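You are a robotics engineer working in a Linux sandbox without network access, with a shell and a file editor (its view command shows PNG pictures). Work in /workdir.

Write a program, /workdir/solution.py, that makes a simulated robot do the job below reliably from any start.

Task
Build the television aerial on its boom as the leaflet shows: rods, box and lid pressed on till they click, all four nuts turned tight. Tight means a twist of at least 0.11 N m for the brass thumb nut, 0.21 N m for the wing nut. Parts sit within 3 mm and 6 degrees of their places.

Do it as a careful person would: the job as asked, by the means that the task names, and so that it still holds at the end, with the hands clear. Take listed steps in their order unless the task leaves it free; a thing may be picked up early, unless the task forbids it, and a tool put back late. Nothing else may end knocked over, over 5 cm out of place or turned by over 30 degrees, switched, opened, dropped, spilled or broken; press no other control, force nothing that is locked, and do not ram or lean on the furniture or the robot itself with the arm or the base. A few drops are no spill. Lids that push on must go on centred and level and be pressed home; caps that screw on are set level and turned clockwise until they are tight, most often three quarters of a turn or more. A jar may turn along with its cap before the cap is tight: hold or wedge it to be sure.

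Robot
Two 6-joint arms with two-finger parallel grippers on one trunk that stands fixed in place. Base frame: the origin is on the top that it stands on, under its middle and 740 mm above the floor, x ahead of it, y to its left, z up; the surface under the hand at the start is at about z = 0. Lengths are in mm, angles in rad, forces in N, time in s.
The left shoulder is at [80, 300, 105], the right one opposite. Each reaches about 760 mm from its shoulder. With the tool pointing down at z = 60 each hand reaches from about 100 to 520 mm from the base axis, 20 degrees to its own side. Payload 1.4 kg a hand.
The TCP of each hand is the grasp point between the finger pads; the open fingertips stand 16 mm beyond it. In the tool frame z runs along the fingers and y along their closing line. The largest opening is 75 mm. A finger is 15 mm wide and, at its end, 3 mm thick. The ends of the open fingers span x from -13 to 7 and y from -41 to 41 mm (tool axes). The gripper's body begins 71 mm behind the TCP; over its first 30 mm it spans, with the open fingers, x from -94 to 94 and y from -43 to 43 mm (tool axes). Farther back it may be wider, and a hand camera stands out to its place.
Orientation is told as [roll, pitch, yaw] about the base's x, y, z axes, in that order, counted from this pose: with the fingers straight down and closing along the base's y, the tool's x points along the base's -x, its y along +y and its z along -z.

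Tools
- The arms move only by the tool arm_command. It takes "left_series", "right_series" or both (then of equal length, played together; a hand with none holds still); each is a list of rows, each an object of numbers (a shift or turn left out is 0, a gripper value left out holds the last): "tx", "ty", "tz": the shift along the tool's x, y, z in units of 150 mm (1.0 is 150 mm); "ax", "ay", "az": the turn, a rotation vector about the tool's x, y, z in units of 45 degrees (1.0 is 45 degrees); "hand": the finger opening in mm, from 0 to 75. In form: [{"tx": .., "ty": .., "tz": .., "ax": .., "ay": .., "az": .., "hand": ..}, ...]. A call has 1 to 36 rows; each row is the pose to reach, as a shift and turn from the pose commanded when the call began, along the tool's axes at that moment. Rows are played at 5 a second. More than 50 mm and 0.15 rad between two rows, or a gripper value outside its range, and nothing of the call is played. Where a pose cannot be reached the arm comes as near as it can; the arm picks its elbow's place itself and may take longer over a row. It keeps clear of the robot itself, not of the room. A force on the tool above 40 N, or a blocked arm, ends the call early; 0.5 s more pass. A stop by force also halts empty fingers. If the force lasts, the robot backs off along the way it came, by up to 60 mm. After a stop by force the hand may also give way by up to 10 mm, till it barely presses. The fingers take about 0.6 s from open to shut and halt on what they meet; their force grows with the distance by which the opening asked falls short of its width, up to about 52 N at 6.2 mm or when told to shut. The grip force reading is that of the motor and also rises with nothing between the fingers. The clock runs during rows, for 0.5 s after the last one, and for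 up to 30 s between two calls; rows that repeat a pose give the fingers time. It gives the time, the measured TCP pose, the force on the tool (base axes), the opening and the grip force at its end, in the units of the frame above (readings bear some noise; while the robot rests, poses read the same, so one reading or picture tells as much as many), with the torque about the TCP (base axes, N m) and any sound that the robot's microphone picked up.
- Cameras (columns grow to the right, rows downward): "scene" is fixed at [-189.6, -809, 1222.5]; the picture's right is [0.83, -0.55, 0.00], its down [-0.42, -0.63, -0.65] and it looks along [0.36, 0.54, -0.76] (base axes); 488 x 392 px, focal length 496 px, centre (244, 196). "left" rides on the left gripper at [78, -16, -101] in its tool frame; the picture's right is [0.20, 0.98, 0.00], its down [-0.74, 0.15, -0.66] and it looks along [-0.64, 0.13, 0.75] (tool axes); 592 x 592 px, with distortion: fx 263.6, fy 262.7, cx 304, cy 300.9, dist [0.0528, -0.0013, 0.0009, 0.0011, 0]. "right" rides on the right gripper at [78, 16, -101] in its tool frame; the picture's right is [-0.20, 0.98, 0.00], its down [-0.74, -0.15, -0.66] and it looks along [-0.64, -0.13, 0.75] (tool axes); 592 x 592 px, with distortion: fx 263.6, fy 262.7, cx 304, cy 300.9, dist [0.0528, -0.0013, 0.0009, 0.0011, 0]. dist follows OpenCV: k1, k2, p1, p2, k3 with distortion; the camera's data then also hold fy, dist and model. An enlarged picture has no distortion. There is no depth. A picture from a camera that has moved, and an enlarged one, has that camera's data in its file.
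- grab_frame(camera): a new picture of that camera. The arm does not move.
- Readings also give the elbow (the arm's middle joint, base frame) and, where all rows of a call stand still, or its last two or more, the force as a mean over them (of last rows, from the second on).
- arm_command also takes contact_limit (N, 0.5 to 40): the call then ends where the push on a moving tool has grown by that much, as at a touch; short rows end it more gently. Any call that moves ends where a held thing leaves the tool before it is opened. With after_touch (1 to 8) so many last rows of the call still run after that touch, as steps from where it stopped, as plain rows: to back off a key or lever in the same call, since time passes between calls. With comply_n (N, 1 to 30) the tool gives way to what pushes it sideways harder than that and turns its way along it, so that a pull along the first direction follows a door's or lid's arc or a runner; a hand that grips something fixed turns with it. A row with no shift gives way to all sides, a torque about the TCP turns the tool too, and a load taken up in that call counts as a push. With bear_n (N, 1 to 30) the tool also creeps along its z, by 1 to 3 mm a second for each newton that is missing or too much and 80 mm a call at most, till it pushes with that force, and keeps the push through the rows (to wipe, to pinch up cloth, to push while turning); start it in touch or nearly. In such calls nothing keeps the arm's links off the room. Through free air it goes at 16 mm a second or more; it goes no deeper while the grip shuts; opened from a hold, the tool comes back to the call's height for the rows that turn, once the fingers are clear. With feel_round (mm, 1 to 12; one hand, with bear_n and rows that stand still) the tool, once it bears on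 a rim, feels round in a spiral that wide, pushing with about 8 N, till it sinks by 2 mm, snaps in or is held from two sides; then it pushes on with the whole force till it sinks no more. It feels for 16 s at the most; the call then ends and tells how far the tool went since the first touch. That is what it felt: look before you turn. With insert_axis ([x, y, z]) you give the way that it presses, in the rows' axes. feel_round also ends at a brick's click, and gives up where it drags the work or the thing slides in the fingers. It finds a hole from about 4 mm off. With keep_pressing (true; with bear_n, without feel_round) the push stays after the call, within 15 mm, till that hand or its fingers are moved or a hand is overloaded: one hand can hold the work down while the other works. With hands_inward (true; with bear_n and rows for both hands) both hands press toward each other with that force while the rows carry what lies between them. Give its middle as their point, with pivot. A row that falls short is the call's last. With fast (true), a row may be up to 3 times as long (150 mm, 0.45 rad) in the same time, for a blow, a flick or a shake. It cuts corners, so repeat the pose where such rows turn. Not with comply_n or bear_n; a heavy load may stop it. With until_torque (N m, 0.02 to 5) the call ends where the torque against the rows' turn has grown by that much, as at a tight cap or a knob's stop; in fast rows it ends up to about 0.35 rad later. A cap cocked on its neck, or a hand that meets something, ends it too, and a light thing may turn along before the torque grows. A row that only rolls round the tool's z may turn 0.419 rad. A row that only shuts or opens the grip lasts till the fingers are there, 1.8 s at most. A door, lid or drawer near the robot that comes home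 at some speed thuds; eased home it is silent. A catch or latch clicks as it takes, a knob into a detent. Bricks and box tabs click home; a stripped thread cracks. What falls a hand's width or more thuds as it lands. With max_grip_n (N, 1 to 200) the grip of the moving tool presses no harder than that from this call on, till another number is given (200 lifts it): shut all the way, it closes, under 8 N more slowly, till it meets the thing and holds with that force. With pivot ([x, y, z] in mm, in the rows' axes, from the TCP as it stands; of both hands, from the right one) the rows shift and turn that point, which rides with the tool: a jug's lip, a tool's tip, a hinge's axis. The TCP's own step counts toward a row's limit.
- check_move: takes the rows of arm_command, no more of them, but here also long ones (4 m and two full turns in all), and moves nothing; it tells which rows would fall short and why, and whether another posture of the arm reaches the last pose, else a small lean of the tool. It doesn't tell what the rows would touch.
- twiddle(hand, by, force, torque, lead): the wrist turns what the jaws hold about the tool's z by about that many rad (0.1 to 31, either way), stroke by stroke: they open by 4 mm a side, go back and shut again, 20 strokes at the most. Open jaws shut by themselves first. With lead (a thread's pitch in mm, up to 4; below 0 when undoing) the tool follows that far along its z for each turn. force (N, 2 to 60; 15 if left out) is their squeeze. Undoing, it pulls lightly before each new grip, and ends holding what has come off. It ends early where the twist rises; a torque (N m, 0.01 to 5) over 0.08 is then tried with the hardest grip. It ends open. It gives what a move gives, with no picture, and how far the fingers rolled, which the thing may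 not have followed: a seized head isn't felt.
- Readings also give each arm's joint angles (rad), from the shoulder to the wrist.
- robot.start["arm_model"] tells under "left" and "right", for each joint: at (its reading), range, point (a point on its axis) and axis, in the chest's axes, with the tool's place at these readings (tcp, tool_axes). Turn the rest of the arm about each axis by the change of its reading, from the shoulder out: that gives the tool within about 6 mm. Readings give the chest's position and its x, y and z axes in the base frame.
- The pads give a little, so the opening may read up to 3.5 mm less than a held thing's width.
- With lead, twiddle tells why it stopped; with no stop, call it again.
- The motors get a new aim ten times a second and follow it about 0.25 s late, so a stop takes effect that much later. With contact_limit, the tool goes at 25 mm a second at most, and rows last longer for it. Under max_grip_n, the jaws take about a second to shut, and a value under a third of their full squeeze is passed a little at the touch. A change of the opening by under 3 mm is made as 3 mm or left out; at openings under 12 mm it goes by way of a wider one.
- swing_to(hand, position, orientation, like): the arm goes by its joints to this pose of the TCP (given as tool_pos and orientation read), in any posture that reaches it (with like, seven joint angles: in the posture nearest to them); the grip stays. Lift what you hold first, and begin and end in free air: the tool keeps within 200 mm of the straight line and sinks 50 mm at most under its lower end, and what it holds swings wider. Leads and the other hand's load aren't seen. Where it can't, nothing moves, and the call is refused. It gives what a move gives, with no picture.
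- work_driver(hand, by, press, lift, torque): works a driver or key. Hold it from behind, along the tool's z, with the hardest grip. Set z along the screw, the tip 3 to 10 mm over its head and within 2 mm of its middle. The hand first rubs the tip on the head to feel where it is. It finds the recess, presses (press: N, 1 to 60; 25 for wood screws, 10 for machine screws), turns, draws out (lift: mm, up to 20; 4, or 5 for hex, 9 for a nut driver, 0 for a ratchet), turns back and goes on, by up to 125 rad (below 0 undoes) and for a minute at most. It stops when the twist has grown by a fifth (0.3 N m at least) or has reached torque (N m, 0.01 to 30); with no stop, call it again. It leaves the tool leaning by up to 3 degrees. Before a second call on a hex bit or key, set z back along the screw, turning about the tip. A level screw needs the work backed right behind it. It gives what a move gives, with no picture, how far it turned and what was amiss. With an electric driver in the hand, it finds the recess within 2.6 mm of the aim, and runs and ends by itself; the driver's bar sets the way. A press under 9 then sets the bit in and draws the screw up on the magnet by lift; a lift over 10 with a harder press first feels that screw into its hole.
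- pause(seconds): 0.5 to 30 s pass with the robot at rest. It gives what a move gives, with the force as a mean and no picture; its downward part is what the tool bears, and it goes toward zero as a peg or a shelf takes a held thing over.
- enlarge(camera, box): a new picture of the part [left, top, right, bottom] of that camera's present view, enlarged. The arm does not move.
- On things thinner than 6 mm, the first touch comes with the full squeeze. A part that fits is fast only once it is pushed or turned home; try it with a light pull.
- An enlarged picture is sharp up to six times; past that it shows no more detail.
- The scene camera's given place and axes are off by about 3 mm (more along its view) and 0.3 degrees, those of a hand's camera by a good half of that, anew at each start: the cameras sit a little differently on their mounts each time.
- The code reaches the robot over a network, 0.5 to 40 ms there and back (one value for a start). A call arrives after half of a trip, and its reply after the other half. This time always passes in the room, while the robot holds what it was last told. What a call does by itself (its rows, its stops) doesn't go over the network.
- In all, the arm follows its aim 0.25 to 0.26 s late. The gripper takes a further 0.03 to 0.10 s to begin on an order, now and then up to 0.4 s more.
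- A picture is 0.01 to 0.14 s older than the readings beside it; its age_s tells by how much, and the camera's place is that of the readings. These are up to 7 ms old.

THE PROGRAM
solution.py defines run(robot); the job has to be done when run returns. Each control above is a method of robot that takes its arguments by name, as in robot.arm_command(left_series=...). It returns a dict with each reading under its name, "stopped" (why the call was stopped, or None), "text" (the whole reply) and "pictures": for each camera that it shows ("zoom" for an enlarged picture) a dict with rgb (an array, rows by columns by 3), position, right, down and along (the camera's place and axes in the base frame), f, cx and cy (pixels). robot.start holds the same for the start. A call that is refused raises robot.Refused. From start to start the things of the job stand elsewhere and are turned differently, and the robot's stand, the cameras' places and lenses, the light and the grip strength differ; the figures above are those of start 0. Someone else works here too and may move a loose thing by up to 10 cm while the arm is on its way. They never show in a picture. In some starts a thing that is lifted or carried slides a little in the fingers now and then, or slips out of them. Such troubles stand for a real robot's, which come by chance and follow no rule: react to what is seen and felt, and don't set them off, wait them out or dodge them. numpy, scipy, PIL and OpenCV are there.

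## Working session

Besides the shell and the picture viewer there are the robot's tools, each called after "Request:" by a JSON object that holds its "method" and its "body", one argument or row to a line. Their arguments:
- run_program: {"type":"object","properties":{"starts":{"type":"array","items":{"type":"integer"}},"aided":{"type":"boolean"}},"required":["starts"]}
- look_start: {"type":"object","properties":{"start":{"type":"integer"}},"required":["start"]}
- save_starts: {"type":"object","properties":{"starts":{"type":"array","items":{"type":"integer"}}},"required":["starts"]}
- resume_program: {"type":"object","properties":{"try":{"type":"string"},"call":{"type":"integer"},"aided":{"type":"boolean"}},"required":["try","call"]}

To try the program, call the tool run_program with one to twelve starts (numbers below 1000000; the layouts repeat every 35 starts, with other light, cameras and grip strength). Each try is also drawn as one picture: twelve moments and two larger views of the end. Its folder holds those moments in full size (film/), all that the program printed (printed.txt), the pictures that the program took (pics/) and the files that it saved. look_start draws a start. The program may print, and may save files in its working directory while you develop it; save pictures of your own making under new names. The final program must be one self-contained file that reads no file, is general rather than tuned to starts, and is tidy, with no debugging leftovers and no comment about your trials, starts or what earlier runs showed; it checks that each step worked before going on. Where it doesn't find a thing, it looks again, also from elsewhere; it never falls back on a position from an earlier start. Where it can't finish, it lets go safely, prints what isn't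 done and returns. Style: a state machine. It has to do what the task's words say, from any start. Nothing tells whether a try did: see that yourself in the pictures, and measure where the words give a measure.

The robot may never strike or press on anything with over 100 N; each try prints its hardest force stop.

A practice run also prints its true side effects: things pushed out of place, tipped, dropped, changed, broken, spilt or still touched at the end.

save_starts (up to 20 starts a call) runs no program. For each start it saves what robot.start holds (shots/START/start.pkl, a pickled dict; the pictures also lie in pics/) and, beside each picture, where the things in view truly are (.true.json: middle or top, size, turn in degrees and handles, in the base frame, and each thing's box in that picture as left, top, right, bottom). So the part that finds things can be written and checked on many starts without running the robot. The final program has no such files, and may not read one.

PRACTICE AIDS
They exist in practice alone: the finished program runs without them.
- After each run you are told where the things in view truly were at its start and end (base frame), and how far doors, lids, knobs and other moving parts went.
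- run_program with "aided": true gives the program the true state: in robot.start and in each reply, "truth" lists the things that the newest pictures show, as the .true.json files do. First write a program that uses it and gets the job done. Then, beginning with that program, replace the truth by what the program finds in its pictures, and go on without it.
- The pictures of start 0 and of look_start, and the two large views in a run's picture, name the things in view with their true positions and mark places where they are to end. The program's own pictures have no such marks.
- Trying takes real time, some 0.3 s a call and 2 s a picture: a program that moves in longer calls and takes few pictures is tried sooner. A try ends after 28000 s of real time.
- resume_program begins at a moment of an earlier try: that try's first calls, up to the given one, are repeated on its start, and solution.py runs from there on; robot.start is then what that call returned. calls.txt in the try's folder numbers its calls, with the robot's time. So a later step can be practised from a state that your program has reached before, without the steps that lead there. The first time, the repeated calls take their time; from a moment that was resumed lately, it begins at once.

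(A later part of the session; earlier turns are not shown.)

View /workdir/v/a.jpg

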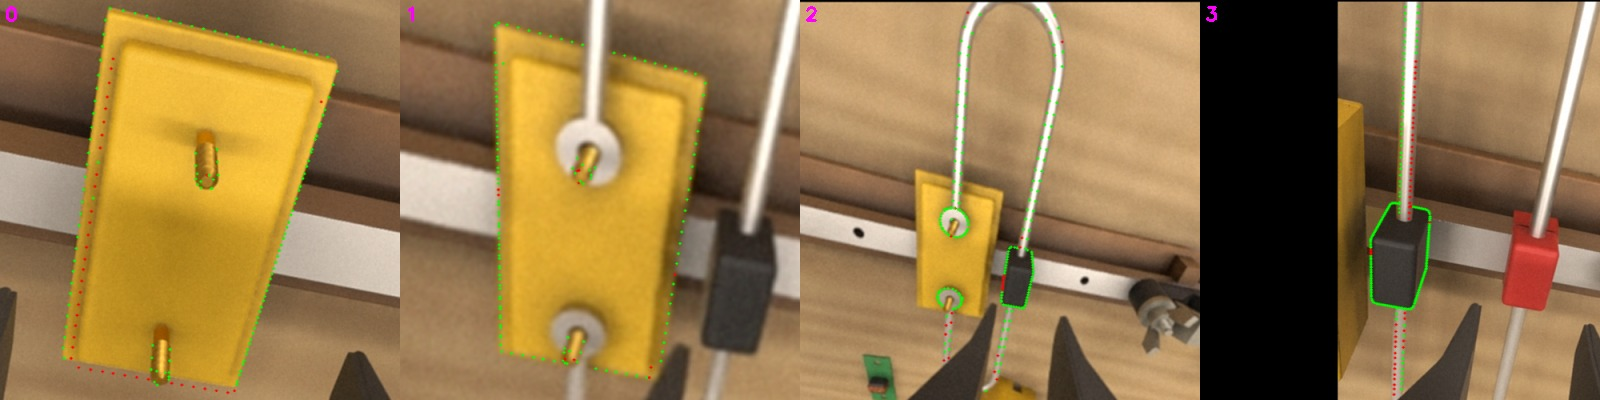

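```bash
cd /workdir && wc -l src/*.py && cat dev/mr.py dev/build.py dev/dbg.py dev/l.sh
```

```text
   226 src/a_geom.py
   151 src/b_shapes.py
   271 src/c_vision.py
   281 src/d_arm.py
   127 src/e_room.py
   139 src/f_calib.py
   201 src/g_parts.py
   254 src/h_cell.py
   338 src/i_grasp.py
   207 src/j_hands.py
   149 src/k_mount.py
   114 src/l_screw.py
   256 src/z_job.py
  2714 total
def run(robot):
    robot=Spy(robot)
    try:
        if CK: job,state=resume(robot)
        else: job=Job(robot);state=job.set_up
        job.run(state)
    except Exception:
        print(traceback.format_exc());raise
    _print('done',sum(s.done for s in job.seats),'of 19; cpu %.0f'%time.process_time())
import glob,sys
main=sys.argv[1] if len(sys.argv)>1 else None
parts=[open(f).read() for f in sorted(glob.glob('/workdir/src/[a-z]_*.py')) if not(main and '/z_' in f and 'NOZ' in open(main).read())]
if main:
    parts.append(open('/workdir/dev/dbg.py').read())
    parts.append('CK=%r\n'%(glob.glob('/workdir/runs/'+sys.argv[2]+'*')[0] if len(sys.argv)>2 else None))
    if len(sys.argv)>2: print(parts[-1])
    parts.append(open(main).read())
src=''.join(parts).rstrip()+'\n';compile(src,'solution.py','exec')
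open('/workdir/solution.py','w').write(src)
# ---- dev harness
import pickle,time,os,sys,traceback
_f=None;_t0=time.time();NCALL=[0];CLOCK=[0];PICN=[0];TRUTH={}
_print=print
def print(*a):
    global _f
    _f=_f or open('dbg.txt','w');_f.write('[%d %.0fs r%.0f c%.0f] '%(NCALL[0],CLOCK[0],time.time()-_t0,time.process_time())+' '.join(map(str,a))+'\n');_f.flush()
np.set_printoptions(precision=2,suppress=True,linewidth=200)
class Spy:
    def __init__(s,robot): s.r=robot;s.start=robot.start;s.Refused=robot.Refused
    def __getattr__(s,n):
        f=getattr(s.r,n)
        def g(**k):
            NCALL[0]+=1
            r=f(**k);CLOCK[0]=r.get('clock',CLOCK[0])
            TRUTH['now']=r.get('truth') or TRUTH.get('now')
            extra={a:b for a,b in r.items() if a not in s.start and a not in('truth','pictures','text','stopped','taken') and not any(w in a for w in('mean','allow a turn','times; it'))}
            if r.get('stopped') or extra: print('   !',n,r.get('stopped'),extra)
            return r
        return g
def mm(d): return np.r_[d[:3],d[3:]/DEG].round(2)
def snap(name,view,items,blockers=()):
    im=view.rgb.copy()
    for j,(shape,T) in enumerate(items):
        line=outline(shape,T,view,blockers,260)
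        if len(line.points)<2: continue
        uv,n,sc=trace(line,T,view);w=np.hypot(.25*sc,.7);off,cl=edge_offsets(view,uv,n,w)
        for u,g in zip(uv,cl*(np.abs(off)<1.2*w)): cv2.circle(im,(int(u[0]*16),int(u[1]*16)),20,((0,255,0),(0,255,255))[j%2] if g>.5 else (255,0,0),-1,cv2.LINE_AA,4)
    PICN[0]+=1;cv2.imwrite('d%04d_%03d_%s.jpg'%(NCALL[0],PICN[0],name.replace(' ','_')),im[...,::-1])
ARMF='mount friction droop slack motors q pose opening force aim aim_known hand errors'.split()
def save(cell,name,**extra):
    d=dict(n=NCALL[0],arms=[{k:getattr(a,k) for k in ARMF} for a in cell.arms],boom=cell.boom,leaflet=cell.leaflet,active=cell.arms.index(cell.active) if cell.active else None,
      parts=[dict(vars(p),kind=p.kind.name) for p in cell.parts],extra=extra,looks=cell.looks,failed=cell.failed_holds)
    pickle.dump(d,open('ck%04d_%s.pkl'%(NCALL[0],name.replace(' ','_')),'wb'))
    if not os.path.exists('start.pkl'): pickle.dump({k:v for k,v in cell.robot.start.items()},open('start.pkl','wb'))
def restore(robot,path,make):
    d=pickle.load(open(path,'rb'));now=robot.start;robot.start=pickle.load(open(os.path.dirname(path)+'/start.pkl','rb'));NCALL[0]=d['n']
    cell=make(robot)
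    for a,s in zip(cell.arms,d['arms']): a.__dict__.update(s)
    cell.looks=d.get('looks',[]);cell.failed_holds=d.get('failed',[]);cell.surveyed=True;cell.boom,cell.leaflet=d['boom'],d['leaflet'];cell.active=None if d['active'] is None else cell.arms[d['active']]
    K={k.name:k for k in KINDS+(UNKNOWN,)};cell.parts=[Part(**dict(p,kind=K[p['kind']])) for p in d['parts']]
    return cell,d['extra']
def listing(cell):
    for p in sorted(cell.parts,key=lambda p:p.kind.name): print('    ',p.kind.name,p.core.round(1),'tilt %.0f score %.2f'%(math.degrees(math.acos(np.clip(p.pose[2,2],-1,1))),p.score),'M'*p.mounted)
def _wrap(cls,name,after):
    f=getattr(cls,name)
    def g(self,*a,**k):
        r=f(self,*a,**k);after(self,r,*a,**k);return r
    setattr(cls,name,g)
_seek=seek;LAST=[]
def seek(*a,**k):
    r=_seek(*a,**k);LAST.append((a[0],r,a[2],a[4] if len(a)>4 else ()));del LAST[:-4];return r
HELD=[0,0]
def _ex(self,ok,view,starts,*a):
    own=min((inv(t@self.grasp.pose)@self.G for t in self.kind.twins),key=lambda M:norm(rotvec(M[:3,:3])))
    HELD[:]=[round(LAST[-1][1].score,2),mm(gap(np.eye(4),own)).round(1)]
    if len(starts)>1 or not ok: print('  held',self.kind.name,ok,[round(l[1].score,2) for l in LAST[-len(starts):]],'G',HELD[1],'gap',self.arm.opening)
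    if len(starts)>1 or not ok: snap('held_'+self.kind.name,view,[(self.kind.shape,self.part.pose)],[self.hand()])
_wrap(Load,'examine',_ex)
def _fg(self,ok,view,*a):
    print('  look',*HELD,'guide',round(LAST[-1][1].score,2),mm(gap(self.seat.pose(self.cell.boom),self.seat.pose(self.boom)))[:3].round(1),'off',mm(self.offset()).round(1),tr(self.cell,self.load.part))
    l=LAST[-1];snap('guide_'+self.load.kind.name,view,[(l[0],l[1].pose),(self.load.kind.shape,self.load.part.pose)],[self.load.hand()])
_wrap(Fitter,'find_boom',_fg)
_refind=refind
def refind(part,view,blockers,floor):
    r=_refind(part,view,blockers,floor);print('  refind',part.kind.name,round(r.score,2),'moved',mm(gap(part.pose,r.pose)),'vs rest',mm(gap(part.kind.settled(r.pose,floor),r.pose))[2:5]);snap('hover_'+part.kind.name,view,[(part.kind.shape,r.pose)],blockers);return r
def state(arm,*a):
    print(*a,'p',arm.pose[:3,3].round(1),'F',arm.force,'aim-m',((arm.aim-arm.motors)*1e3).round(),'gap',arm.opening)
def true(cell,part):
    c=part.core-[cell.boom[0,3]-330,0,0];ts=[t for t in TRUTH.get('now') or [] if t['name'].split()[-1]==part.kind.name.split()[-1] or part.kind.name in t['name']]
    return {k:v for k,v in min(ts,key=lambda t:norm(np.subtract(t['centre'],c))).items() if k not in('name','box','size')} if ts else None
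def tr(cell,part):
    t=true(cell,part);return '' if not t else 'T%s %d %d'%([int(x) for x in t['centre']],t['yaw'],t['tilt'])
_hf=Hold.follow
def _hold_follow(self,part,P):
    print('  hold.follow',mm(gap(part.pose,P)),'floor',carry(P,part.kind.shape.points)[:,2].min().round(1),'score',round(LAST[-1][1].score,2) if LAST else '');_hf(self,part,P)
Hold.follow=_hold_follow
_st=Arm.settle
def _settle(self,T,*a):
    b=mm(gap(T,self.pose));n=NCALL[0];_st(self,T,*a);print('  settled',b[:3],'->',mm(gap(T,self.pose)),'calls',NCALL[0]-n,'F',self.force)
Arm.settle=_settle
def quiet():
    global snap
    snap=lambda *a,**k:0
def _wind(self,r,turns,**k): print('  wind %.2f'%turns[-1],r,'z %.1f'%self.nut[2,3],'roll %.2f'%self.arm.roll(self.arm.q),'M',self.twist(),'F',self.arm.force)
_wrap(Winder,'wind',_wind)
def _regrip(self,r,*a): print('  regrip',a,round(LAST[-1][1].score,2),mm(gap(self.grasp.pose,self.G)),'z %.1f'%self.nut[2,3],'gap',self.arm.opening,true(self.cell,self.seat.part))
_wrap(Winder,'regrip',_regrip)
_tw=Winder.tighten
def _tighten(self):
    T=[];f=self.twist;self.twist=lambda:(T.append(f()),T[-1])[1]
    r=_tw(self);del self.twist;print('  tighten %.2f'%r,T);return r
Winder.tighten=_tighten
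def _press(self,r,T): state(self,'  pressed',r,self.heard)
_wrap(Arm,'press',_press)

def _missed(self,r,across,axes=(1,1)): print('  MISS',np.round(across,1),axes)
_wrap(Search,'missed',_missed)
def _fas(self,r,arm,seat,T):
    print('  at_seat',None if r is None else mm(gap(np.eye(4),r)).round(1),[round(l[1].score,2) for l in LAST]);l=LAST[-1];snap('seat_'+seat.kind.name,l[2],[(seat.kind.shape,l[1].pose)],l[3])
_wrap(Hands,'find_at_seat',_fas)
def _fh(self,r): print('  chain',self.kind.name,self.part.core.round(),'tilt %d'%math.degrees(math.acos(np.clip(self.part.pose[2,2],-1,1))),'cost %.2f'%r[0],*((r[1].arm.side,'w',r[1].grasp.width,'z',r[1].tool[:3,2].round(2),'M'*r[1].grasp.mounts) if r[1] else ()))
_wrap(Planner,'first_hold',_fh)
def _de(self,P,*a): print('  dest',None if P is None else (P[:3,3].round().tolist(),round(math.degrees(math.acos(np.clip(P[2,2],-1,1))))))
_wrap(Planner,'destination',_de)
_no=Cell.notice
def _notice(self,arm,view,without=None):
    before=list(self.parts);_no(self,arm,view,without)
    new=[p for p in self.parts if p not in before];gone=[p for p in before if p not in self.parts]
    if new or gone:
        if self.surveyed: print('  notice',*['+%s%s %.2f'%(p.kind.name,p.core.round().astype(int),p.score) for p in new],*['-%s%s'%(p.kind.name,p.core.round().astype(int)) for p in gone])
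        snap('notice',view,[(p.kind.shape,p.pose) for p in new+gone])
Cell.notice=_notice
def _state(name):
    f=getattr(Job,name)
    def g(self):
        c=self.cell
        if name in('choose','fit','search','look_round','recover'):
            l=self.load;ix=lambda p:c.parts.index(p) if p in c.parts else None
            save(c,name+'_'+(self.part.kind.name if self.part else ''),state=name,seats=[(ix(s.part),s.fixed,s.done) for s in self.seats],seat=self.seats.index(self.seat) if self.seat else None,
                 part=ix(self.part),lost=self.part and (self.part.kind.name,self.part.pose),at_seat=self.at_seat,load=l and dict(G=l.G,grasp=GRASPS[l.kind].index(l.grasp),opening=l.opening,width=l.width,origin=l.origin))
        print('>',name,self.part.kind.name if self.part else '')
        r=f(self)
        if name=='survey': listing(c)
        if name=='set_up': print('boom',c.boom[:3,3],'leaflet',c.leaflet[:3,3])
        if name=='calibrate': print('boom',c.boom[:3,3])
        if name in('tick_off','put_down'): print('  true',tr(c,self.part))
        return r
    g.__name__=name;setattr(Job,name,g)
if 'Job' in globals():
    for _n in 'set_up calibrate survey search look_round choose approach drag pick put_down put_back fit press release screw check_seat tick_off recover recover_load finish report'.split(): _state(_n)
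def resume(robot):
    cell,e=restore(robot,CK,Hands);job=Job(robot);job.cell=cell;S=job.seats;K={k.name:k for k in KINDS+(UNKNOWN,)}
    if 'seats' not in e:
        for s in S[:sum(p.mounted for p in cell.parts)]: s.done=True
        return job,job.choose
    for s,(i,f,d) in zip(S,e['seats']): s.part,s.fixed,s.done=None if i is None else cell.parts[i],f,d
    job.seat=None if e['seat'] is None else S[e['seat']];job.at_seat=e['at_seat']
    job.part=cell.parts[e['part']] if e['part'] is not None else e['lost'] and Part(K[e['lost'][0]],e['lost'][1])
    if e['load']:
        l=e['load'];job.hold=Hold(cell.active,GRASPS[job.part.kind][l['grasp']],l['origin'],l['opening'],0);job.load=Load(cell,job.part,job.hold)
        job.load.G,job.load.width,job.load.origin=l['G'],l['width'],l['origin'];job.planner=Planner(cell,job.part,job.seat);job.fitter=Fitter(cell,job.load,job.seat);job.fitter.can_reach()
    return job,getattr(job,e['state'])
#!/bin/bash
# l.sh [run] : compact log
r=${1:-$(ls /workdir/runs | tail -1)}; sed 's/^\[\([0-9]*\) [^]]*\]/\1/; s/  */ /g' /workdir/runs/$r*/dbg.txt
```

```bash
cd /workdir && cat src/z_job.py
```

```text
# ---------------------------------------------------------------------------
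# The job, as a state machine
# ---------------------------------------------------------------------------

class Job:
    """Each state is a method that returns the next state, or None at the end."""
    SETBACKS, MOVES, SEARCHES = 10, 24, 3    # allowed for one seat

    def __init__(self, robot):
        self.cell, self.seats = Hands(robot), seats()
        self.seat = self.part = self.planner = self.hold = self.load = self.fitter = self.way = None
        self.aside = False                   # the part is only to be moved out of the way
        self.at_seat = False                 # the part has been brought over its seat
        self.setbacks = self.moves = self.searches = 0

    def run(self, state):
        while state:
            try:
                state = state()
            except Trouble as trouble:
                print(f"{state.__name__}: {trouble}")
                self.setbacks += 1
                state = self.after_trouble(state)

    def after_trouble(self, state):
        if state == self.finish:
            return self.report if self.setbacks > self.SETBACKS + 6 else self.finish
        if self.setbacks > self.SETBACKS:
            return self.finish
        if state in (self.approach, self.pick, self.drag):
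            self.cell.failed_holds.append(self.hold.tool)
        return state if state in (self.set_up, self.calibrate, self.survey) else self.recover

    # Getting to know the room

    def set_up(self):
        cell = self.cell
        cell.park_both()
        cell.boom, share = find_boom(cell.robot)
        cell.leaflet, _ = scan_table(LEAFLET, scene_view(cell.robot), (520, 650), (-550, 550), 6)
        if share < 0.15:
            raise Trouble("the boom does not show")
        return self.calibrate

    def calibrate(self):
        self.cell.calibrate()
        return self.survey

    def survey(self):
        cell = self.cell
        for place in cell.tiles():
            cell.scan(place)
        for part in cell.doubtful()[:8]:
            cell.look_again(part)
        cell.surveyed = True
        return self.choose

    def search(self):
        """Look for the part that is wanted next: at doubtful things first, then all over the table."""
        cell, kind = self.cell, self.seat.kind
        self.searches += 1
        alike = [part for part in cell.loose() if part.kind.colour == kind.colour and self.searches > 1]
        looks = [functools.partial(cell.look_again, part) for part in cell.doubtful() + alike]
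        for look in looks + [functools.partial(cell.scan, place) for place in cell.tiles()]:
            look()
            if any(part.kind is kind for part in cell.loose()):
                return self.choose
        return self.search if self.searches < self.SEARCHES else self.finish

    def look_round(self):
        """Look for a part round the place where it was last known to be."""
        cell, part = self.cell, self.part
        cell.forget(part)
        for offset in ((0, 0, 0), (0, 0, 0), (90, 0, 0), (-90, 0, 0), (0, 100, 0), (0, -100, 0)):
            if cell.missing(part.kind) > 0:
                cell.scan(part.core + offset, (260, 320, 400))
        return self.choose

    # Bringing a part to its seat

    def choose(self):
        cell = self.cell
        waiting = [seat for seat in self.seats if not seat.done]
        self.moves += 1
        if not waiting or self.moves > self.MOVES:
            return self.finish
        self.seat, self.at_seat = waiting[0], False
        if self.seat.part:
            return self.check_seat
        fitting = [part for part in cell.loose() if part.kind is self.seat.kind]
        if not fitting:
            return self.search
        fitting.sort(key=lambda part: (part is not self.part, part.score < 0.6, norm(part.core - self.seat.pose(cell.boom)[:3, 3])))
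        in_the_way = cell.lying_at(self.seat) if self.moves < self.MOVES / 2 else []
        for part in in_the_way + fitting:
            seat = next((seat for seat in waiting if seat.kind is part.kind), None)
            if seat and self.plan(part, seat):
                self.aside = seat is not self.seat or any(other is not part for other in in_the_way)
                return self.approach
        self.part = fitting[0]
        return self.look_round

    def plan(self, part, seat):
        """Find a hold that begins a chain to the seat, or else a way to drag the part.  Returns whether there is one."""
        self.part, self.planner = part, Planner(self.cell, part, seat)
        cost, self.hold = self.planner.first_hold()
        if cost > 5.5:
            hold, self.way = find_pull(self.cell, part)
            self.hold = hold or self.hold
        return self.hold is not None

    def approach(self):
        if self.cell.approach(self.part, self.hold):
            return self.pick if self.hold.grasp else self.drag
        return self.choose if self.part in self.cell.parts else self.look_round

    def drag(self):
        self.cell.drag(self.part, self.hold, self.way)
        return self.look_round

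    def pick(self):
        self.load = load = self.cell.close_on(self.part, self.hold)
        load.lift(30)
        load.check(load.squared())
        self.fitter = Fitter(self.cell, load, self.seat)
        return self.fit if load.grasp.mounts and not self.aside and self.fitter.can_reach() else self.put_down

    def put_down(self):
        load = self.load
        for _ in range(3):
            place = self.planner.destination(load.arm, load.G, load.width, load.opening)
            if place is not None and self.cell.bring_over(load, place):
                self.cell.set_down(load, place)
                self.load = None
                return self.choose
            self.planner = Planner(self.cell, self.part, self.planner.seat)
        self.cell.failed_holds.append(self.hold.tool)
        return self.put_back

    def put_back(self):
        self.cell.put_back(self.load)
        self.load = None
        return self.look_round

    def fit(self):
        self.at_seat = True
        self.fitter.hover()
        if not self.fitter.can_reach():
            raise Trouble(f"the {self.part.kind.name} has slid too far in the hand")
        self.fitter.enter()
        return {"rests": self.release, "clicks": self.press, "screws": self.screw}[self.seat.fixing]

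    def press(self):
        self.seat.fixed = self.fitter.press()
        if not self.seat.fixed:
            raise Trouble(f"the {self.part.kind.name} has not clicked")
        return self.release

    def release(self):
        load, self.load = self.load, None
        self.seat.part, load.part.mounted = load.part, True
        self.cell.let_go(load, shift(0, 0, 45) @ load.arm.pose)
        return self.check_seat

    def screw(self):
        """Turn tight the nut that is in the hand, or the one that has been left on its stud."""
        seat, load, self.load = self.seat, self.load, None
        seat.part, self.part.held, self.part.mounted = self.part, False, True
        winder = Winder(self.cell, self.fitter.arm, seat)
        if load is None:
            winder.come_down()
        winder.run_down()
        seat.fixed, seat.part.pose = True, winder.nut
        winder.arm.grip(winder.opening)
        winder.arm.glide(shift(0, 0, 45) @ winder.arm.pose, step_mm=15)
        return self.check_seat

    def check_seat(self):
        """See how the part lies on its seat, now that it has been let go."""
        cell, seat, part = self.cell, self.seat, self.part
        place = seat.pose(cell.boom)
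        found = cell.find_at_seat(cell.active, seat, part.pose) if seat.part and cell.active else None
        for _ in range(2):
            if found is None:
                found = cell.find_at_seat(cell.face(place[:3, 3], (190, 240, 300)), seat, part.pose)
        off = carry(np.eye(4) if found is None else found, seat.key) - seat.key
        on_line = found is not None and norm(off[:2]) < 3 and found[2, 2] > math.cos(8 * DEG)
        if seat.fixed or on_line and seat.fixing == "rests" and off[2] < 3:
            part.pose = place @ level(found) @ shift(*-level(found)[:3, 3]) if on_line and seat.fixing == "screws" else place
            return self.tick_off
        if found is not None:
            part.pose = place @ found
        if on_line and seat.fixing == "screws" and off[2] < seat.entry - 2:
            return self.screw
        seat.part, part.mounted = None, False
        return self.look_round if found is None else self.choose

    def tick_off(self):
        self.seat.part, self.part.mounted, self.seat.done = self.part, True, True
        self.setbacks = self.moves = self.searches = 0
        if all(seat.done for seat in self.seats if seat.kind is self.part.kind):
            for part in self.cell.loose():
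                if part.kind is self.part.kind:
                    part.kind, part.pose, part.score = UNKNOWN, shift(*part.core[:2], 0), 0.0
        return self.choose

    # Setbacks, and the end

    def recover(self):
        """Get the hand into free air, and find out where the part has got to."""
        load, arm = self.load, self.cell.active
        if load and load.part.held:
            arm.grip(0)
            load.part.pose = arm.pose @ inv(load.G)
            if not load.gone:
                return self.recover_load
            load.part.held = False
        self.load = None
        if arm:
            self.cell.back_off(arm)
        if self.part is None or self.seat.done:
            return self.choose
        near_seat = norm((self.part.core - self.seat.pose(self.cell.boom)[:3, 3])[:2]) < 45
        return self.check_seat if self.at_seat and near_seat or self.seat.part else self.look_round

    def recover_load(self):
        load = self.load
        if "snap" in load.arm.heard and self.at_seat:
            self.seat.fixed = True
            return self.release
        load.lift()
        try:
            load.check()
        except Trouble:
            return self.put_back
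        self.at_seat = False
        return self.put_down if self.setbacks < self.SETBACKS - 2 else self.put_back

    def finish(self):
        cell, load, self.load = self.cell, self.load, None
        if load and load.part.held and not load.gone:
            load.lift()
            cell.put_back(load)
        if cell.active:
            cell.back_off(cell.active)
            cell.park()
        return self.report

    def report(self):
        waiting = [seat.kind.name for seat in self.seats if not seat.done]
        print("Not done: " + ", ".join(waiting) if waiting else "The aerial is built.")


def run(robot):
    job = Job(robot)
    job.run(job.set_up)
```

```bash
cd /workdir && cat src/h_cell.py src/j_hands.py
```

```text
# ---------------------------------------------------------------------------
# The work place: both arms, what is known of the room, and where to look from
# ---------------------------------------------------------------------------

SIGHT_LINE = unit([-0.2, 0.0, 1.0])          # tool axes: the middle of what the hand leaves free of its picture


class Cell:
    """One arm works at a time, while the other is parked."""

    def __init__(self, robot):
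        self.robot = robot
        self.arms = [Arm(robot, "left"), Arm(robot, "right")]
        self.boom = self.leaflet = self.active = None
        self.parts, self.surveyed = [], False
        self.looks = []                       # what has been looked at, and from where
        self.failed_holds = []                # tool poses at which a part could not be taken
        self._maps = {}

    def loose(self):
        return [part for part in self.parts if not part.held and not part.mounted]

    def missing(self, kind):
        """Of how many parts of a kind it is not known where they are."""
        return kind.count - sum(part.kind is kind for part in self.parts)

    def doubtful(self):
        return [part for part in self.loose() if part.score < 0.6 or self.missing(part.kind) < 0]

    def forget(self, part):
        if part in self.parts:
            self.parts.remove(part)

    def lying_at(self, seat):
        """The loose parts that would be hard to get at once this seat is filled."""
        cover = Heights(solids_of(seat.kind.shape, seat.pose(self.boom)), 22)
        return [part for part in self.loose() if part.kind is not UNKNOWN
                and cover.above(part.core * (1, 1, 0) + circle((0, 0, 0), Z, part.kind.spread)).min() < 0]

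    def obstacles(self, arm, without=None):
        things = [(part.kind.shape, part.pose) for part in self.parts if part is not without and not part.held]
        key = (arm.side, self.surveyed, self.boom.tobytes(), b"".join(T.tobytes() for _, T in things))
        if key not in self._maps:
            if len(self._maps) > 5:
                del self._maps[next(iter(self._maps))]
            solids = [points for shape, T in things for points in solids_of(shape, T)]
            if not self.surveyed:
                solids += [carry(self.boom, slab(*WORK_AREA, 42)), carry(self.boom, slab((-30, 30), (170, 300), 88))]
            self._maps[key] = Obstacles(arm, solids + furniture(self.boom, self.leaflet))
        return self._maps[key]

    def park_both(self):
        """From the start, before anything is known: up first, then out to the side."""
        for arm in self.arms:
            arm.anchor()
            arm.follow(joint_path(arm, [arm.q, np.r_[arm.q[0], PARKED[1:]], PARKED], 36), free=True)

    def park(self):
        if self.active:
            self.travel(self.active, PARKED)
            self.active = None

    def travel(self, arm, goal, load=None, hand=None):
        """Take an arm through free air to a posture, with the points that it carries or with a new opening."""
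        if self.active is not arm:
            self.park()
            self.active = arm
        if not arm.aim_known:
            arm.anchor()
        for _ in range(3):
            stopped = arm.follow(self.obstacles(arm).way_to(goal, max(arm.opening, hand or 0), load), free=True, hand=hand)
            if stopped:
                raise Trouble(f"the {arm.side} arm was stopped on its way: {stopped}")
            if arm.aim_known:
                return
            arm.anchor()

    def viewpoints(self, arm, target, distance, rolls=(-1.6, -0.8, 0, 0.8, 1.6), leans=np.arange(-0.4, 1.0, 0.13),
                   side_leans=(-0.6, -0.3, 0, 0.3, 0.6)):
        """Postures from which the camera sees the target, each with the slant of its line of sight."""
        heading = math.atan2(*(target - arm.base)[1::-1])
        R = np.array([tool_axes(heading, *angles) for angles in itertools.product(leans, rolls, side_leans)])
        rays = R @ SIGHT_LINE
        T = np.tile(np.eye(4), (len(R), 1, 1))
        T[:, :3, :3], T[:, :3, 3] = R, target - distance * rays - R @ arm.mount[:3, 3]
        q, margin = arm.solve(T)
        q, T, rays = q[margin > 0.05], T[margin > 0.05], rays[margin > 0.05]
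        around = self.obstacles(arm)
        open_line = around.tight.above(target - np.arange(90, distance, 15)[:, None, None] * rays).min(0) > 0
        good = open_line & (around.far_clearance(q, T, 75) > 20)
        return q[good], np.arccos(-rays[good, 2])

    def face(self, target, distances):
        """Bring a camera to look at the target, from another side than before."""
        best, unlike = None, [place for seen, place in self.looks if norm(seen - target) < 60][-3:]
        for arm, distance in itertools.product(self.arms, distances):
            q, slant = self.viewpoints(arm, target, distance)
            if len(q):
                cost = slant + 0.08 * np.abs(q - arm.q).sum(1) + 0.15 * (arm is not self.active) + distance / 500
                rays = arm.pose_at(q)[:, :3, :3] @ SIGHT_LINE
                for place in unlike:
                    cost += np.maximum(0, 0.6 - np.linalg.norm(rays - unit(target - place), axis=1)) * 3
                if best is None or cost.min() < best[0]:
                    best = cost.min(), arm, q[np.argmin(cost)]
        if best is None:
            raise NoWay("no camera can be brought to look there")
        _, arm, goal = best
        self.looks.append((target, carry(arm.pose_at(goal), arm.mount[:3, 3])))
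        self.travel(arm, goal, hand=75)
        return arm

    def calibrate(self):
        """Look at the boom from postures that differ as much as they can, until the errors are known."""
        calibration = Calibration(self.arms, self.boom)
        for y in (240, -240, 160):
            arm = self.face(carry(self.boom, (0, y, 25)), (320, 370))
            if calibration.slide_along(arm, arm.look()):
                break
        for arm in self.arms:
            choices = np.vstack([self.viewpoints(arm, carry(self.boom, (0, y, 25)), distance, (-1.7, -0.8, 0, 0.8, 1.7),
                                                 np.arange(-0.3, 0.7, 0.15), (-0.4, 0, 0.4))[0]
                                 for y in (-230, -80, 80, 230) for distance in (215, 260)])
            choices = choices[np.linspace(0, len(choices) - 1, 150).astype(int)]
            found, mounted = 0, False
            for _ in range(20):
                gains = []
                for q in choices:
                    A, noise = calibration.slopes(arm, q)
                    seen = np.linalg.inv(trust(0.3, (0.05, 0.4, 0.05)))
                    gains.append(np.linalg.slogdet(np.eye(6) + A @ calibration.covariance @ A.T @ np.linalg.inv(noise + seen))[1])
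                goal, choices = choices[np.argmax(gains)], np.delete(choices, np.argmax(gains), 0)
                try:
                    self.travel(arm, goal)
                except NoWay:
                    continue
                mounted = mounted or mount_camera(arm)
                found += calibration.sight(arm, arm.look())
                self.boom = calibration.boom
                if found >= 8:
                    break
            else:
                raise Trouble(f"the {arm.side} camera does not find the boom")
        return calibration

    def tiles(self):
        """Middles of the squares in which the table is searched."""
        (near, far), (right, left) = WORK_AREA
        tiles = []
        for k, y in enumerate(np.linspace(left - 100, right + 100, 6)):
            for x in np.linspace(near + 110, far - 110, 4)[::(-1) ** k]:
                middle = carry(self.boom, (x, y, 0))
                behind, beside, _ = carry(inv(self.leaflet), middle)
                if behind < 0 or abs(beside) > 160:
                    tiles.append(middle)
        return tiles

    def scan(self, place, distances=(300, 360, 430), half=130):
        """Look at a square of the table, if a camera can be brought there."""
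        middle = place * (1, 1, 0)
        try:
            arm = self.face(middle, distances)
        except NoWay:
            return
        self.notice(arm, arm.look(middle + slab((-half, half), (-half, half), 0), 1.0))

    def look_again(self, part):
        """Find out anew what a thing is, from close by."""
        if part in self.parts:
            part.score = part.detail = 0.0
            self.scan(part.core, (200, 250, 320, 400), 85)

    def blockers(self, arm, without=None):
        """What may hide a thing from this arm's camera."""
        things = [(part.kind.shape, part.pose) for part in self.parts if part is not without and part.kind is not UNKNOWN
                  and (part.held or part.mounted)]
        return [(gripper(round(arm.opening)), arm.pose), (BOOM, self.boom), (STEP, self.boom)] + things

    def assembly(self, without=None):
        """The boom with the parts that are on it, as one shape; and the nuts, whose turn is not known so well."""
        parts = [part for part in self.parts if part.mounted and part is not without]
        nuts = [part for part in parts if part.kind in (WING_NUT, THUMB_NUT)]
        items = [displaced(item, (inv(self.boom) @ part.pose)[:3, 3]) for part in parts if part not in nuts
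                 for item in part.kind.shape.items]
        return Shape(*BOOM.items, *items), nuts

    def hidden_pixels(self, arm, view):
        """The pixels that show the robot or the leaflet."""
        lumps = [np.r_[circle((0, 0, 0), Z, 52), circle((-20, 0, 110), Z, 52)],
                 np.r_[circle((-20, 0, 110), Z, 35), circle((-150, 0, 400), Z, 45)]]
        for each in self.arms:
            x, y, _ = each.base
            places = np.r_[[each.base], each.chain(each.q)[1][1:4]]
            lumps += [slab((x - 42, x + 42), (y - 105, y + 105), 3)]
            lumps += [np.vstack([circle(a + (b - a) * t, axis, 48, 8) for axis in (X, Y, Z)])
                      for a, b in zip(places, places[1:]) for t in np.linspace(0, 1, 7)]
        lumps = [points for points in lumps if carry(inv(view.pose), points)[:, 2].min() > 20]
        lumps += solids_of(gripper(round(arm.opening)), arm.pose)
        lumps += solids_of(LEAFLET, self.leaflet) + [carry(self.leaflet, slab((0, 190), (-215, 215), 0))]
        return cv2.dilate(view.cover(lumps), disc(view.f[0] / 55))

    def floor(self, place):
        """The height of what a part lies on at this place: the table or the dipole's step."""
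        return 6.0 if STEP.distance(carry(inv(self.boom), [(*place[:2], 3)]))[0] < 2 else 0.0

    def notice(self, arm, view, without=None):
        """Bring what is known of the loose parts up to date with a view."""
        hidden = self.hidden_pixels(arm, view)
        room = cv2.distanceTransform(np.pad(1 - hidden, 1), cv2.DIST_L2, 3)[1:-1, 1:-1]
        blockers = self.blockers(arm)

        def detail_at(point, clear_mm):
            C = carry(inv(view.pose), point)
            u, v = np.clip(np.rint(view.pixels(C)), 0, view.size - 1).astype(int)
            detail = view.f[0] / max(C[2], 1)
            return detail if C[2] > 40 and detail > 0.85 and room[v, u] > clear_mm * detail else 0.0

        for part in [part for part in self.loose() if part is not without]:
            detail = detail_at(part.core, 14)
            if detail and part.kind is UNKNOWN:
                self.parts.remove(part)
            elif detail > 0.5 * part.detail:
                found = fit_lying(part.kind, part.pose, view, blockers, self.floor(part.core), 3.5)
                if found.score < 0.55 and found.seen > 50 or part.score < 0.6 and detail > part.detail:
                    self.parts.remove(part)
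                elif found.seen > 50 and detail > 0.8 * part.detail:
                    part.pose, part.detail = found.pose, detail
        fixed = solids_of(BOOM, self.boom) + [s for p in self.parts if p.held or p.mounted for s in solids_of(p.kind.shape, p.pose)]
        (near, far), (right, left) = WORK_AREA
        fixed, wooden = (cv2.dilate(view.cover(solids), disc(view.f[0] / 100)) for solids in (fixed, solids_of(STEP, self.boom)))
        for spot in find_spots(view, hidden | fixed, wooden):
            x, y, _ = carry(inv(self.boom), spot.place)
            known = view.cover([s for part in self.parts for s in solids_of(part.kind.shape, part.pose)])
            detail = detail_at(spot.place, 12)
            if (not detail or not (near - 40 < x < far - 20 and right < y < left) or spot.thickness > 70
                    or cv2.dilate(known, disc(4 * detail))[spot.middle[1], spot.middle[0]]):
                continue
            kinds = {kind: 1.0 if self.missing(kind) > 0 else 0.88 for kind in KINDS if kind.colour == spot.colour
                     and sum(part.kind is kind and (part.held or part.mounted) for part in self.parts) < kind.count}
            best = (recognise(view, spot, kinds, blockers, self.floor(spot.place)) or [Part(UNKNOWN, np.eye(4))])[0]
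            if best.score > 0.5:
                self.admit(best, detail)
            elif not self.floor(spot.place) and spot.thickness > 11:
                self.admit(Part(UNKNOWN, shift(*spot.place[:2], 0)), detail)

    def admit(self, part, detail):
        """Add a part that has been found, in place of older entries that cannot be true as well."""
        part.detail = detail
        if part.kind is not UNKNOWN:
            for other in self.loose():
                if part.kind.shape.distance(carry(inv(part.pose), other.core)[None])[0] < 5:
                    self.parts.remove(other)
        self.parts.append(part)


# ---------------------------------------------------------------------------
# Taking parts up, setting them down and dragging them
# ---------------------------------------------------------------------------

GRIP = 30.0                                  # N


class Load:
    """A part in a hand.  G is the tool's pose in the part's frame."""

    def __init__(self, cell, part, hold):
        self.cell, self.part, self.kind, self.arm, self.grasp = cell, part, part.kind, hold.arm, hold.grasp
        self.opening, self.G = hold.opening, inv(part.pose) @ hold.arm.pose
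        self.origin, self.width = hold.arm.pose, hold.arm.opening + 1

    @property
    def points(self):
        return carry(inv(self.G), self.kind.skin)

    @property
    def gone(self):
        return self.arm.opening < min(2.0, self.width - 2)

    def hand(self):
        return gripper(round(self.arm.opening + 1)), self.arm.pose

    def moved(self, stopped):
        self.part.pose = self.arm.pose @ inv(self.G)
        if stopped or self.gone:
            raise Trouble(f"a move with the {self.kind.name} was stopped: {stopped or 'it is gone'}")

    def move(self, T, **options):
        self.moved(self.arm.glide(T, **options))

    def lift(self, least=0.0):
        """Raise the part straight up, until it is above whatever is under it."""
        rise = max(least, 10 - self.cell.obstacles(self.arm).tight.clearance(self.points, self.arm.pose))
        if rise > 0:
            self.move(shift(0, 0, rise) @ self.arm.pose, step_mm=12)

    def carry_to(self, T):
        q, margin = self.arm.solve(T)
        if margin < 0:
            raise NoWay("a pose is out of reach")
        self.cell.travel(self.arm, q, self.points)
        self.moved(None)

    def squared(self):
        """G, with the gripped faces flat on the pads and midway between them."""
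        own = min((inv(twin @ self.grasp.pose) @ self.G for twin in self.kind.twins), key=lambda M: norm(rotvec(M[:3, :3])))
        pinch = (0, 0, TIP - 4)
        M = pose(pinch) @ turn(unit(cross(Y, own[1, :3])), angle_between(Y, own[1, :3])) @ pose(np.negative(pinch))
        return self.G @ M @ shift(0, -(own @ M)[1, 3], 0)

    def examine(self, view, starts, slide_mm, turn_deg):
        """Find how the part sits in the hand.  Returns whether it shows there."""
        axes = self.arm.pose[:3, :3]
        doubt = np.linalg.inv(trust((slide_mm, 0.6, slide_mm), (2, turn_deg, 2), axes))
        fits = []
        for G in starts:
            expected = self.arm.pose @ inv(G)
            about = lever(expected[:3, 3] - carry(self.arm.pose, (0, 0, TIP - 4)))
            fits.append(seek(self.kind.shape, expected, view, about @ doubt @ about.T, [self.hand()], 300))
        found = max(fits, key=lambda f: f.score)
        if found.score > 0.5:
            self.part.pose, self.G = found.pose, inv(found.pose) @ self.arm.pose
        return found.score > 0.5

    def check(self, *guesses):
        """Look how the part sits in the hand: it may have slid or swung there."""
        if self.examine(self.arm.look(self.close_up(), 1.3), [*guesses, self.G], 2.0, 5.0):
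            return
        pinch = shift(0, 0, TIP - 4)
        swings = [self.squared() @ pinch @ turn(Y, angle * DEG) @ inv(pinch) for angle in (0, 15, -15, 32, -32, 55, -55)]
        if not self.examine(self.arm.look(self.close_up(), 1.7), swings, 4.0, 8.0):
            raise Trouble(f"the {self.kind.name} does not show in the hand")

    def close_up(self):
        """Points round what the camera needs to see of the part."""
        points = self.points[np.linalg.norm(self.points - (0, 0, TIP), axis=1) < 55]
        return carry(self.arm.pose, points)


class Hands(Cell):
    def approach(self, part, hold):
        """Bring the hand near a part and look.  Returns whether the part still lies as it did."""
        arm, before = hold.arm, part.pose
        self.travel(arm, arm.solve(hold.tool @ shift(0, 0, -HOVER))[0], hand=hold.opening)
        view = arm.look()
        found = refind(part, view, self.blockers(arm), self.floor(part.core))
        if found.score > 0.55:
            hold.follow(part, found.pose)
        else:
            self.forget(part)
        self.notice(arm, view, without=part)
        distance, angle = apart(before, part.pose)
        return part in self.parts and distance < 8 and angle < 0.2 and arm.solve(hold.tool)[1] > -0.01

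    def close_on(self, part, hold):
        """Go the last way to a part and shut the fingers on it.  Returns the load."""
        arm = hold.arm
        stopped = arm.glide(hold.tool @ shift(0, 0, -14), step_mm=20)
        near = carry(part.pose, part.kind.skin)
        view = arm.look(near[np.linalg.norm(near - hold.tool[:3, 3], axis=1) < 60], 1.35)
        about = lever(part.pose[:3, 3] - hold.tool[:3, 3])
        found = seek(part.kind.shape, part.pose, view, about @ np.linalg.inv(trust(2, (0.6, 0.6, 2))) @ about.T, self.blockers(arm))
        if found.score > 0.6:
            hold.follow(part, found.pose)
        elif found.score < 0.3:
            raise Trouble(f"the {part.kind.name} is no longer under the hand")
        stopped = stopped or arm.glide(hold.tool, step_mm=5)
        arm.settle(hold.tool)
        if stopped or apart(arm.pose, hold.tool)[0] > 4.5:
            raise Trouble(f"the fingers met something at the {part.kind.name}")
        arm.grip(0, max_grip_n=GRIP)
        load = Load(self, part, hold)
        if not hold.grasp.width - 4 < load.width < 2 * span(part.kind, load.G, 3) + 3:
            raise Trouble(f"the fingers did not shut on the {part.kind.name}")
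        part.held = True
        return load

    def bring_over(self, load, P):
        """Carry the load to above a place.  Returns whether the place is still free, and the part sits as it did."""
        arm, before = load.arm, load.G
        load.carry_to(shift(0, 0, 30) @ P @ load.G)
        load.check()
        self.notice(arm, arm.look())
        distance, angle = apart(before, load.G)
        return distance < 3 and angle < 0.1 and self.obstacles(arm).tight.clearance(load.kind.skin, P) > -0.5

    def set_down(self, load, P):
        arm, T = load.arm, P @ load.G
        near = shift(0, 0, 5) @ T
        way = np.r_[line_between(arm.pose, near, 15), line_between(near, shift(0, 0, -1) @ T, 3)]
        load.moved(arm.follow(arm.solve(way)[0]))
        self.let_go(load, T @ shift(0, 0, -HOVER))
        load.part.pose = load.kind.settled(P)

    def put_back(self, load):
        """Lower the load where it was taken up until it touches, however it sits in the hand."""
        arm = load.arm
        if apart(arm.pose, load.origin)[0] > 45:
            load.carry_to(shift(0, 0, 35) @ load.origin)
        arm.glide(shift(0, 0, 1.5) @ load.origin, step_mm=4, contact_limit=14)
        load.part.pose = arm.pose @ inv(load.G)
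        self.let_go(load, arm.pose @ shift(0, 0, -HOVER))

    def let_go(self, load, clear):
        load.arm.grip(max(load.opening, min(load.arm.opening + 8, 75)))
        load.part.held = False
        load.arm.glide(clear, step_mm=15)

    def back_off(self, arm):
        """Open the fingers a little and draw the hand out, along itself or upward."""
        if arm.hand == 0:
            arm.grip(min(arm.opening + 14, 75))
        for way in (-35 * arm.pose[:3, 2], 35 * Z, 20 * Z):
            clear = pose(way) @ arm.pose
            if self.obstacles(arm).far_clearance(arm.q, arm.pose, arm.opening) < 20 and arm.solve(clear)[1] > 0:
                arm.glide(clear, step_mm=12)

    def drag(self, part, hold, way):
        end = pose(way) @ hold.tool
        for T in (shift(0, 0, 20) @ hold.tool, hold.tool, end, pose(35 * Z - 8 * unit(way)) @ end):
            if hold.arm.glide(T, step_mm=6):
                raise Trouble(f"the fingers met something as they dragged the {part.kind.name}")
        part.pose = pose(way) @ part.pose

    def find_boom_at(self, seat, view, boom, doubt, hidden_by, guide=None):
        """The boom's pose as it shows round a seat, or None.  It is told by all that is on it, or by one kind of part."""
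        shape, others = self.assembly(seat.part)
        place = np.eye(4)
        if guide:
            others = [part for part in self.parts if part.mounted and part.kind is not guide]
            shape, place = guide.shape, next(inv(self.boom) @ part.pose for part in self.parts if part.mounted and part.kind is guide)
            hidden_by = hidden_by + [(BOOM, boom)]
        hidden_by = hidden_by + [(part.kind.shape, boom @ inv(self.boom) @ part.pose) for part in others]
        about = lever((boom @ place - seat.pose(boom))[:3, 3])
        found = seek(shape, boom @ place, view, about @ np.linalg.inv(doubt) @ about.T, hidden_by)
        return found.pose @ inv(place) if found.score > 0.45 else None

    def find_at_seat(self, arm, seat, T):
        """Look for a part on its seat or on the way to it, where it was last known to have the pose T.

        Returns its pose in the seat's frame, or None."""
        kind, place = seat.kind, seat.pose(self.boom)
        view = arm.look(carry(place, slab((-55, 55), (-60, 60), 10)), 1.0)
        blockers = self.blockers(arm, seat.part)
        boom = self.find_boom_at(seat, view, self.boom, trust(2.5, 0.6), [blockers[0], (kind.shape, place)])
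        place = place if boom is None else seat.pose(boom)
        yaw = math.atan2(*(inv(place) @ T)[1::-1, 0])
        yaws = (yaw + np.array([0, 30, -30, 60, -60, 90]) * DEG if kind is WING_NUT else [0.0])
        for heights, doubt in (((0,), trust(1.2, (2, 2, 6))), ((seat.stop + 3, seat.entry, seat.entry / 2), trust(3, 6))):
            fits = [seek(kind.shape, place @ shift(0, 0, height) @ turn(Z, a), view, np.linalg.inv(doubt), blockers, 250)
                    for height in heights for a in yaws]
            found = max(fits, key=lambda f: f.score)
            if found.score > 0.55:
                return inv(place) @ found.pose
        return None


def refind(part, view, blockers, floor):
    """Fit a part that has been seen before, and may lie a little off from there."""
    starts = [part.pose] + [part.kind.dropped(T, view, floor) for T in slide(part.kind.shape, [part.pose], view, 8, blockers)]
    return max((fit_lying(part.kind, T, view, blockers, floor, 3.0, 300) for T in starts), key=lambda found: found.score)
```

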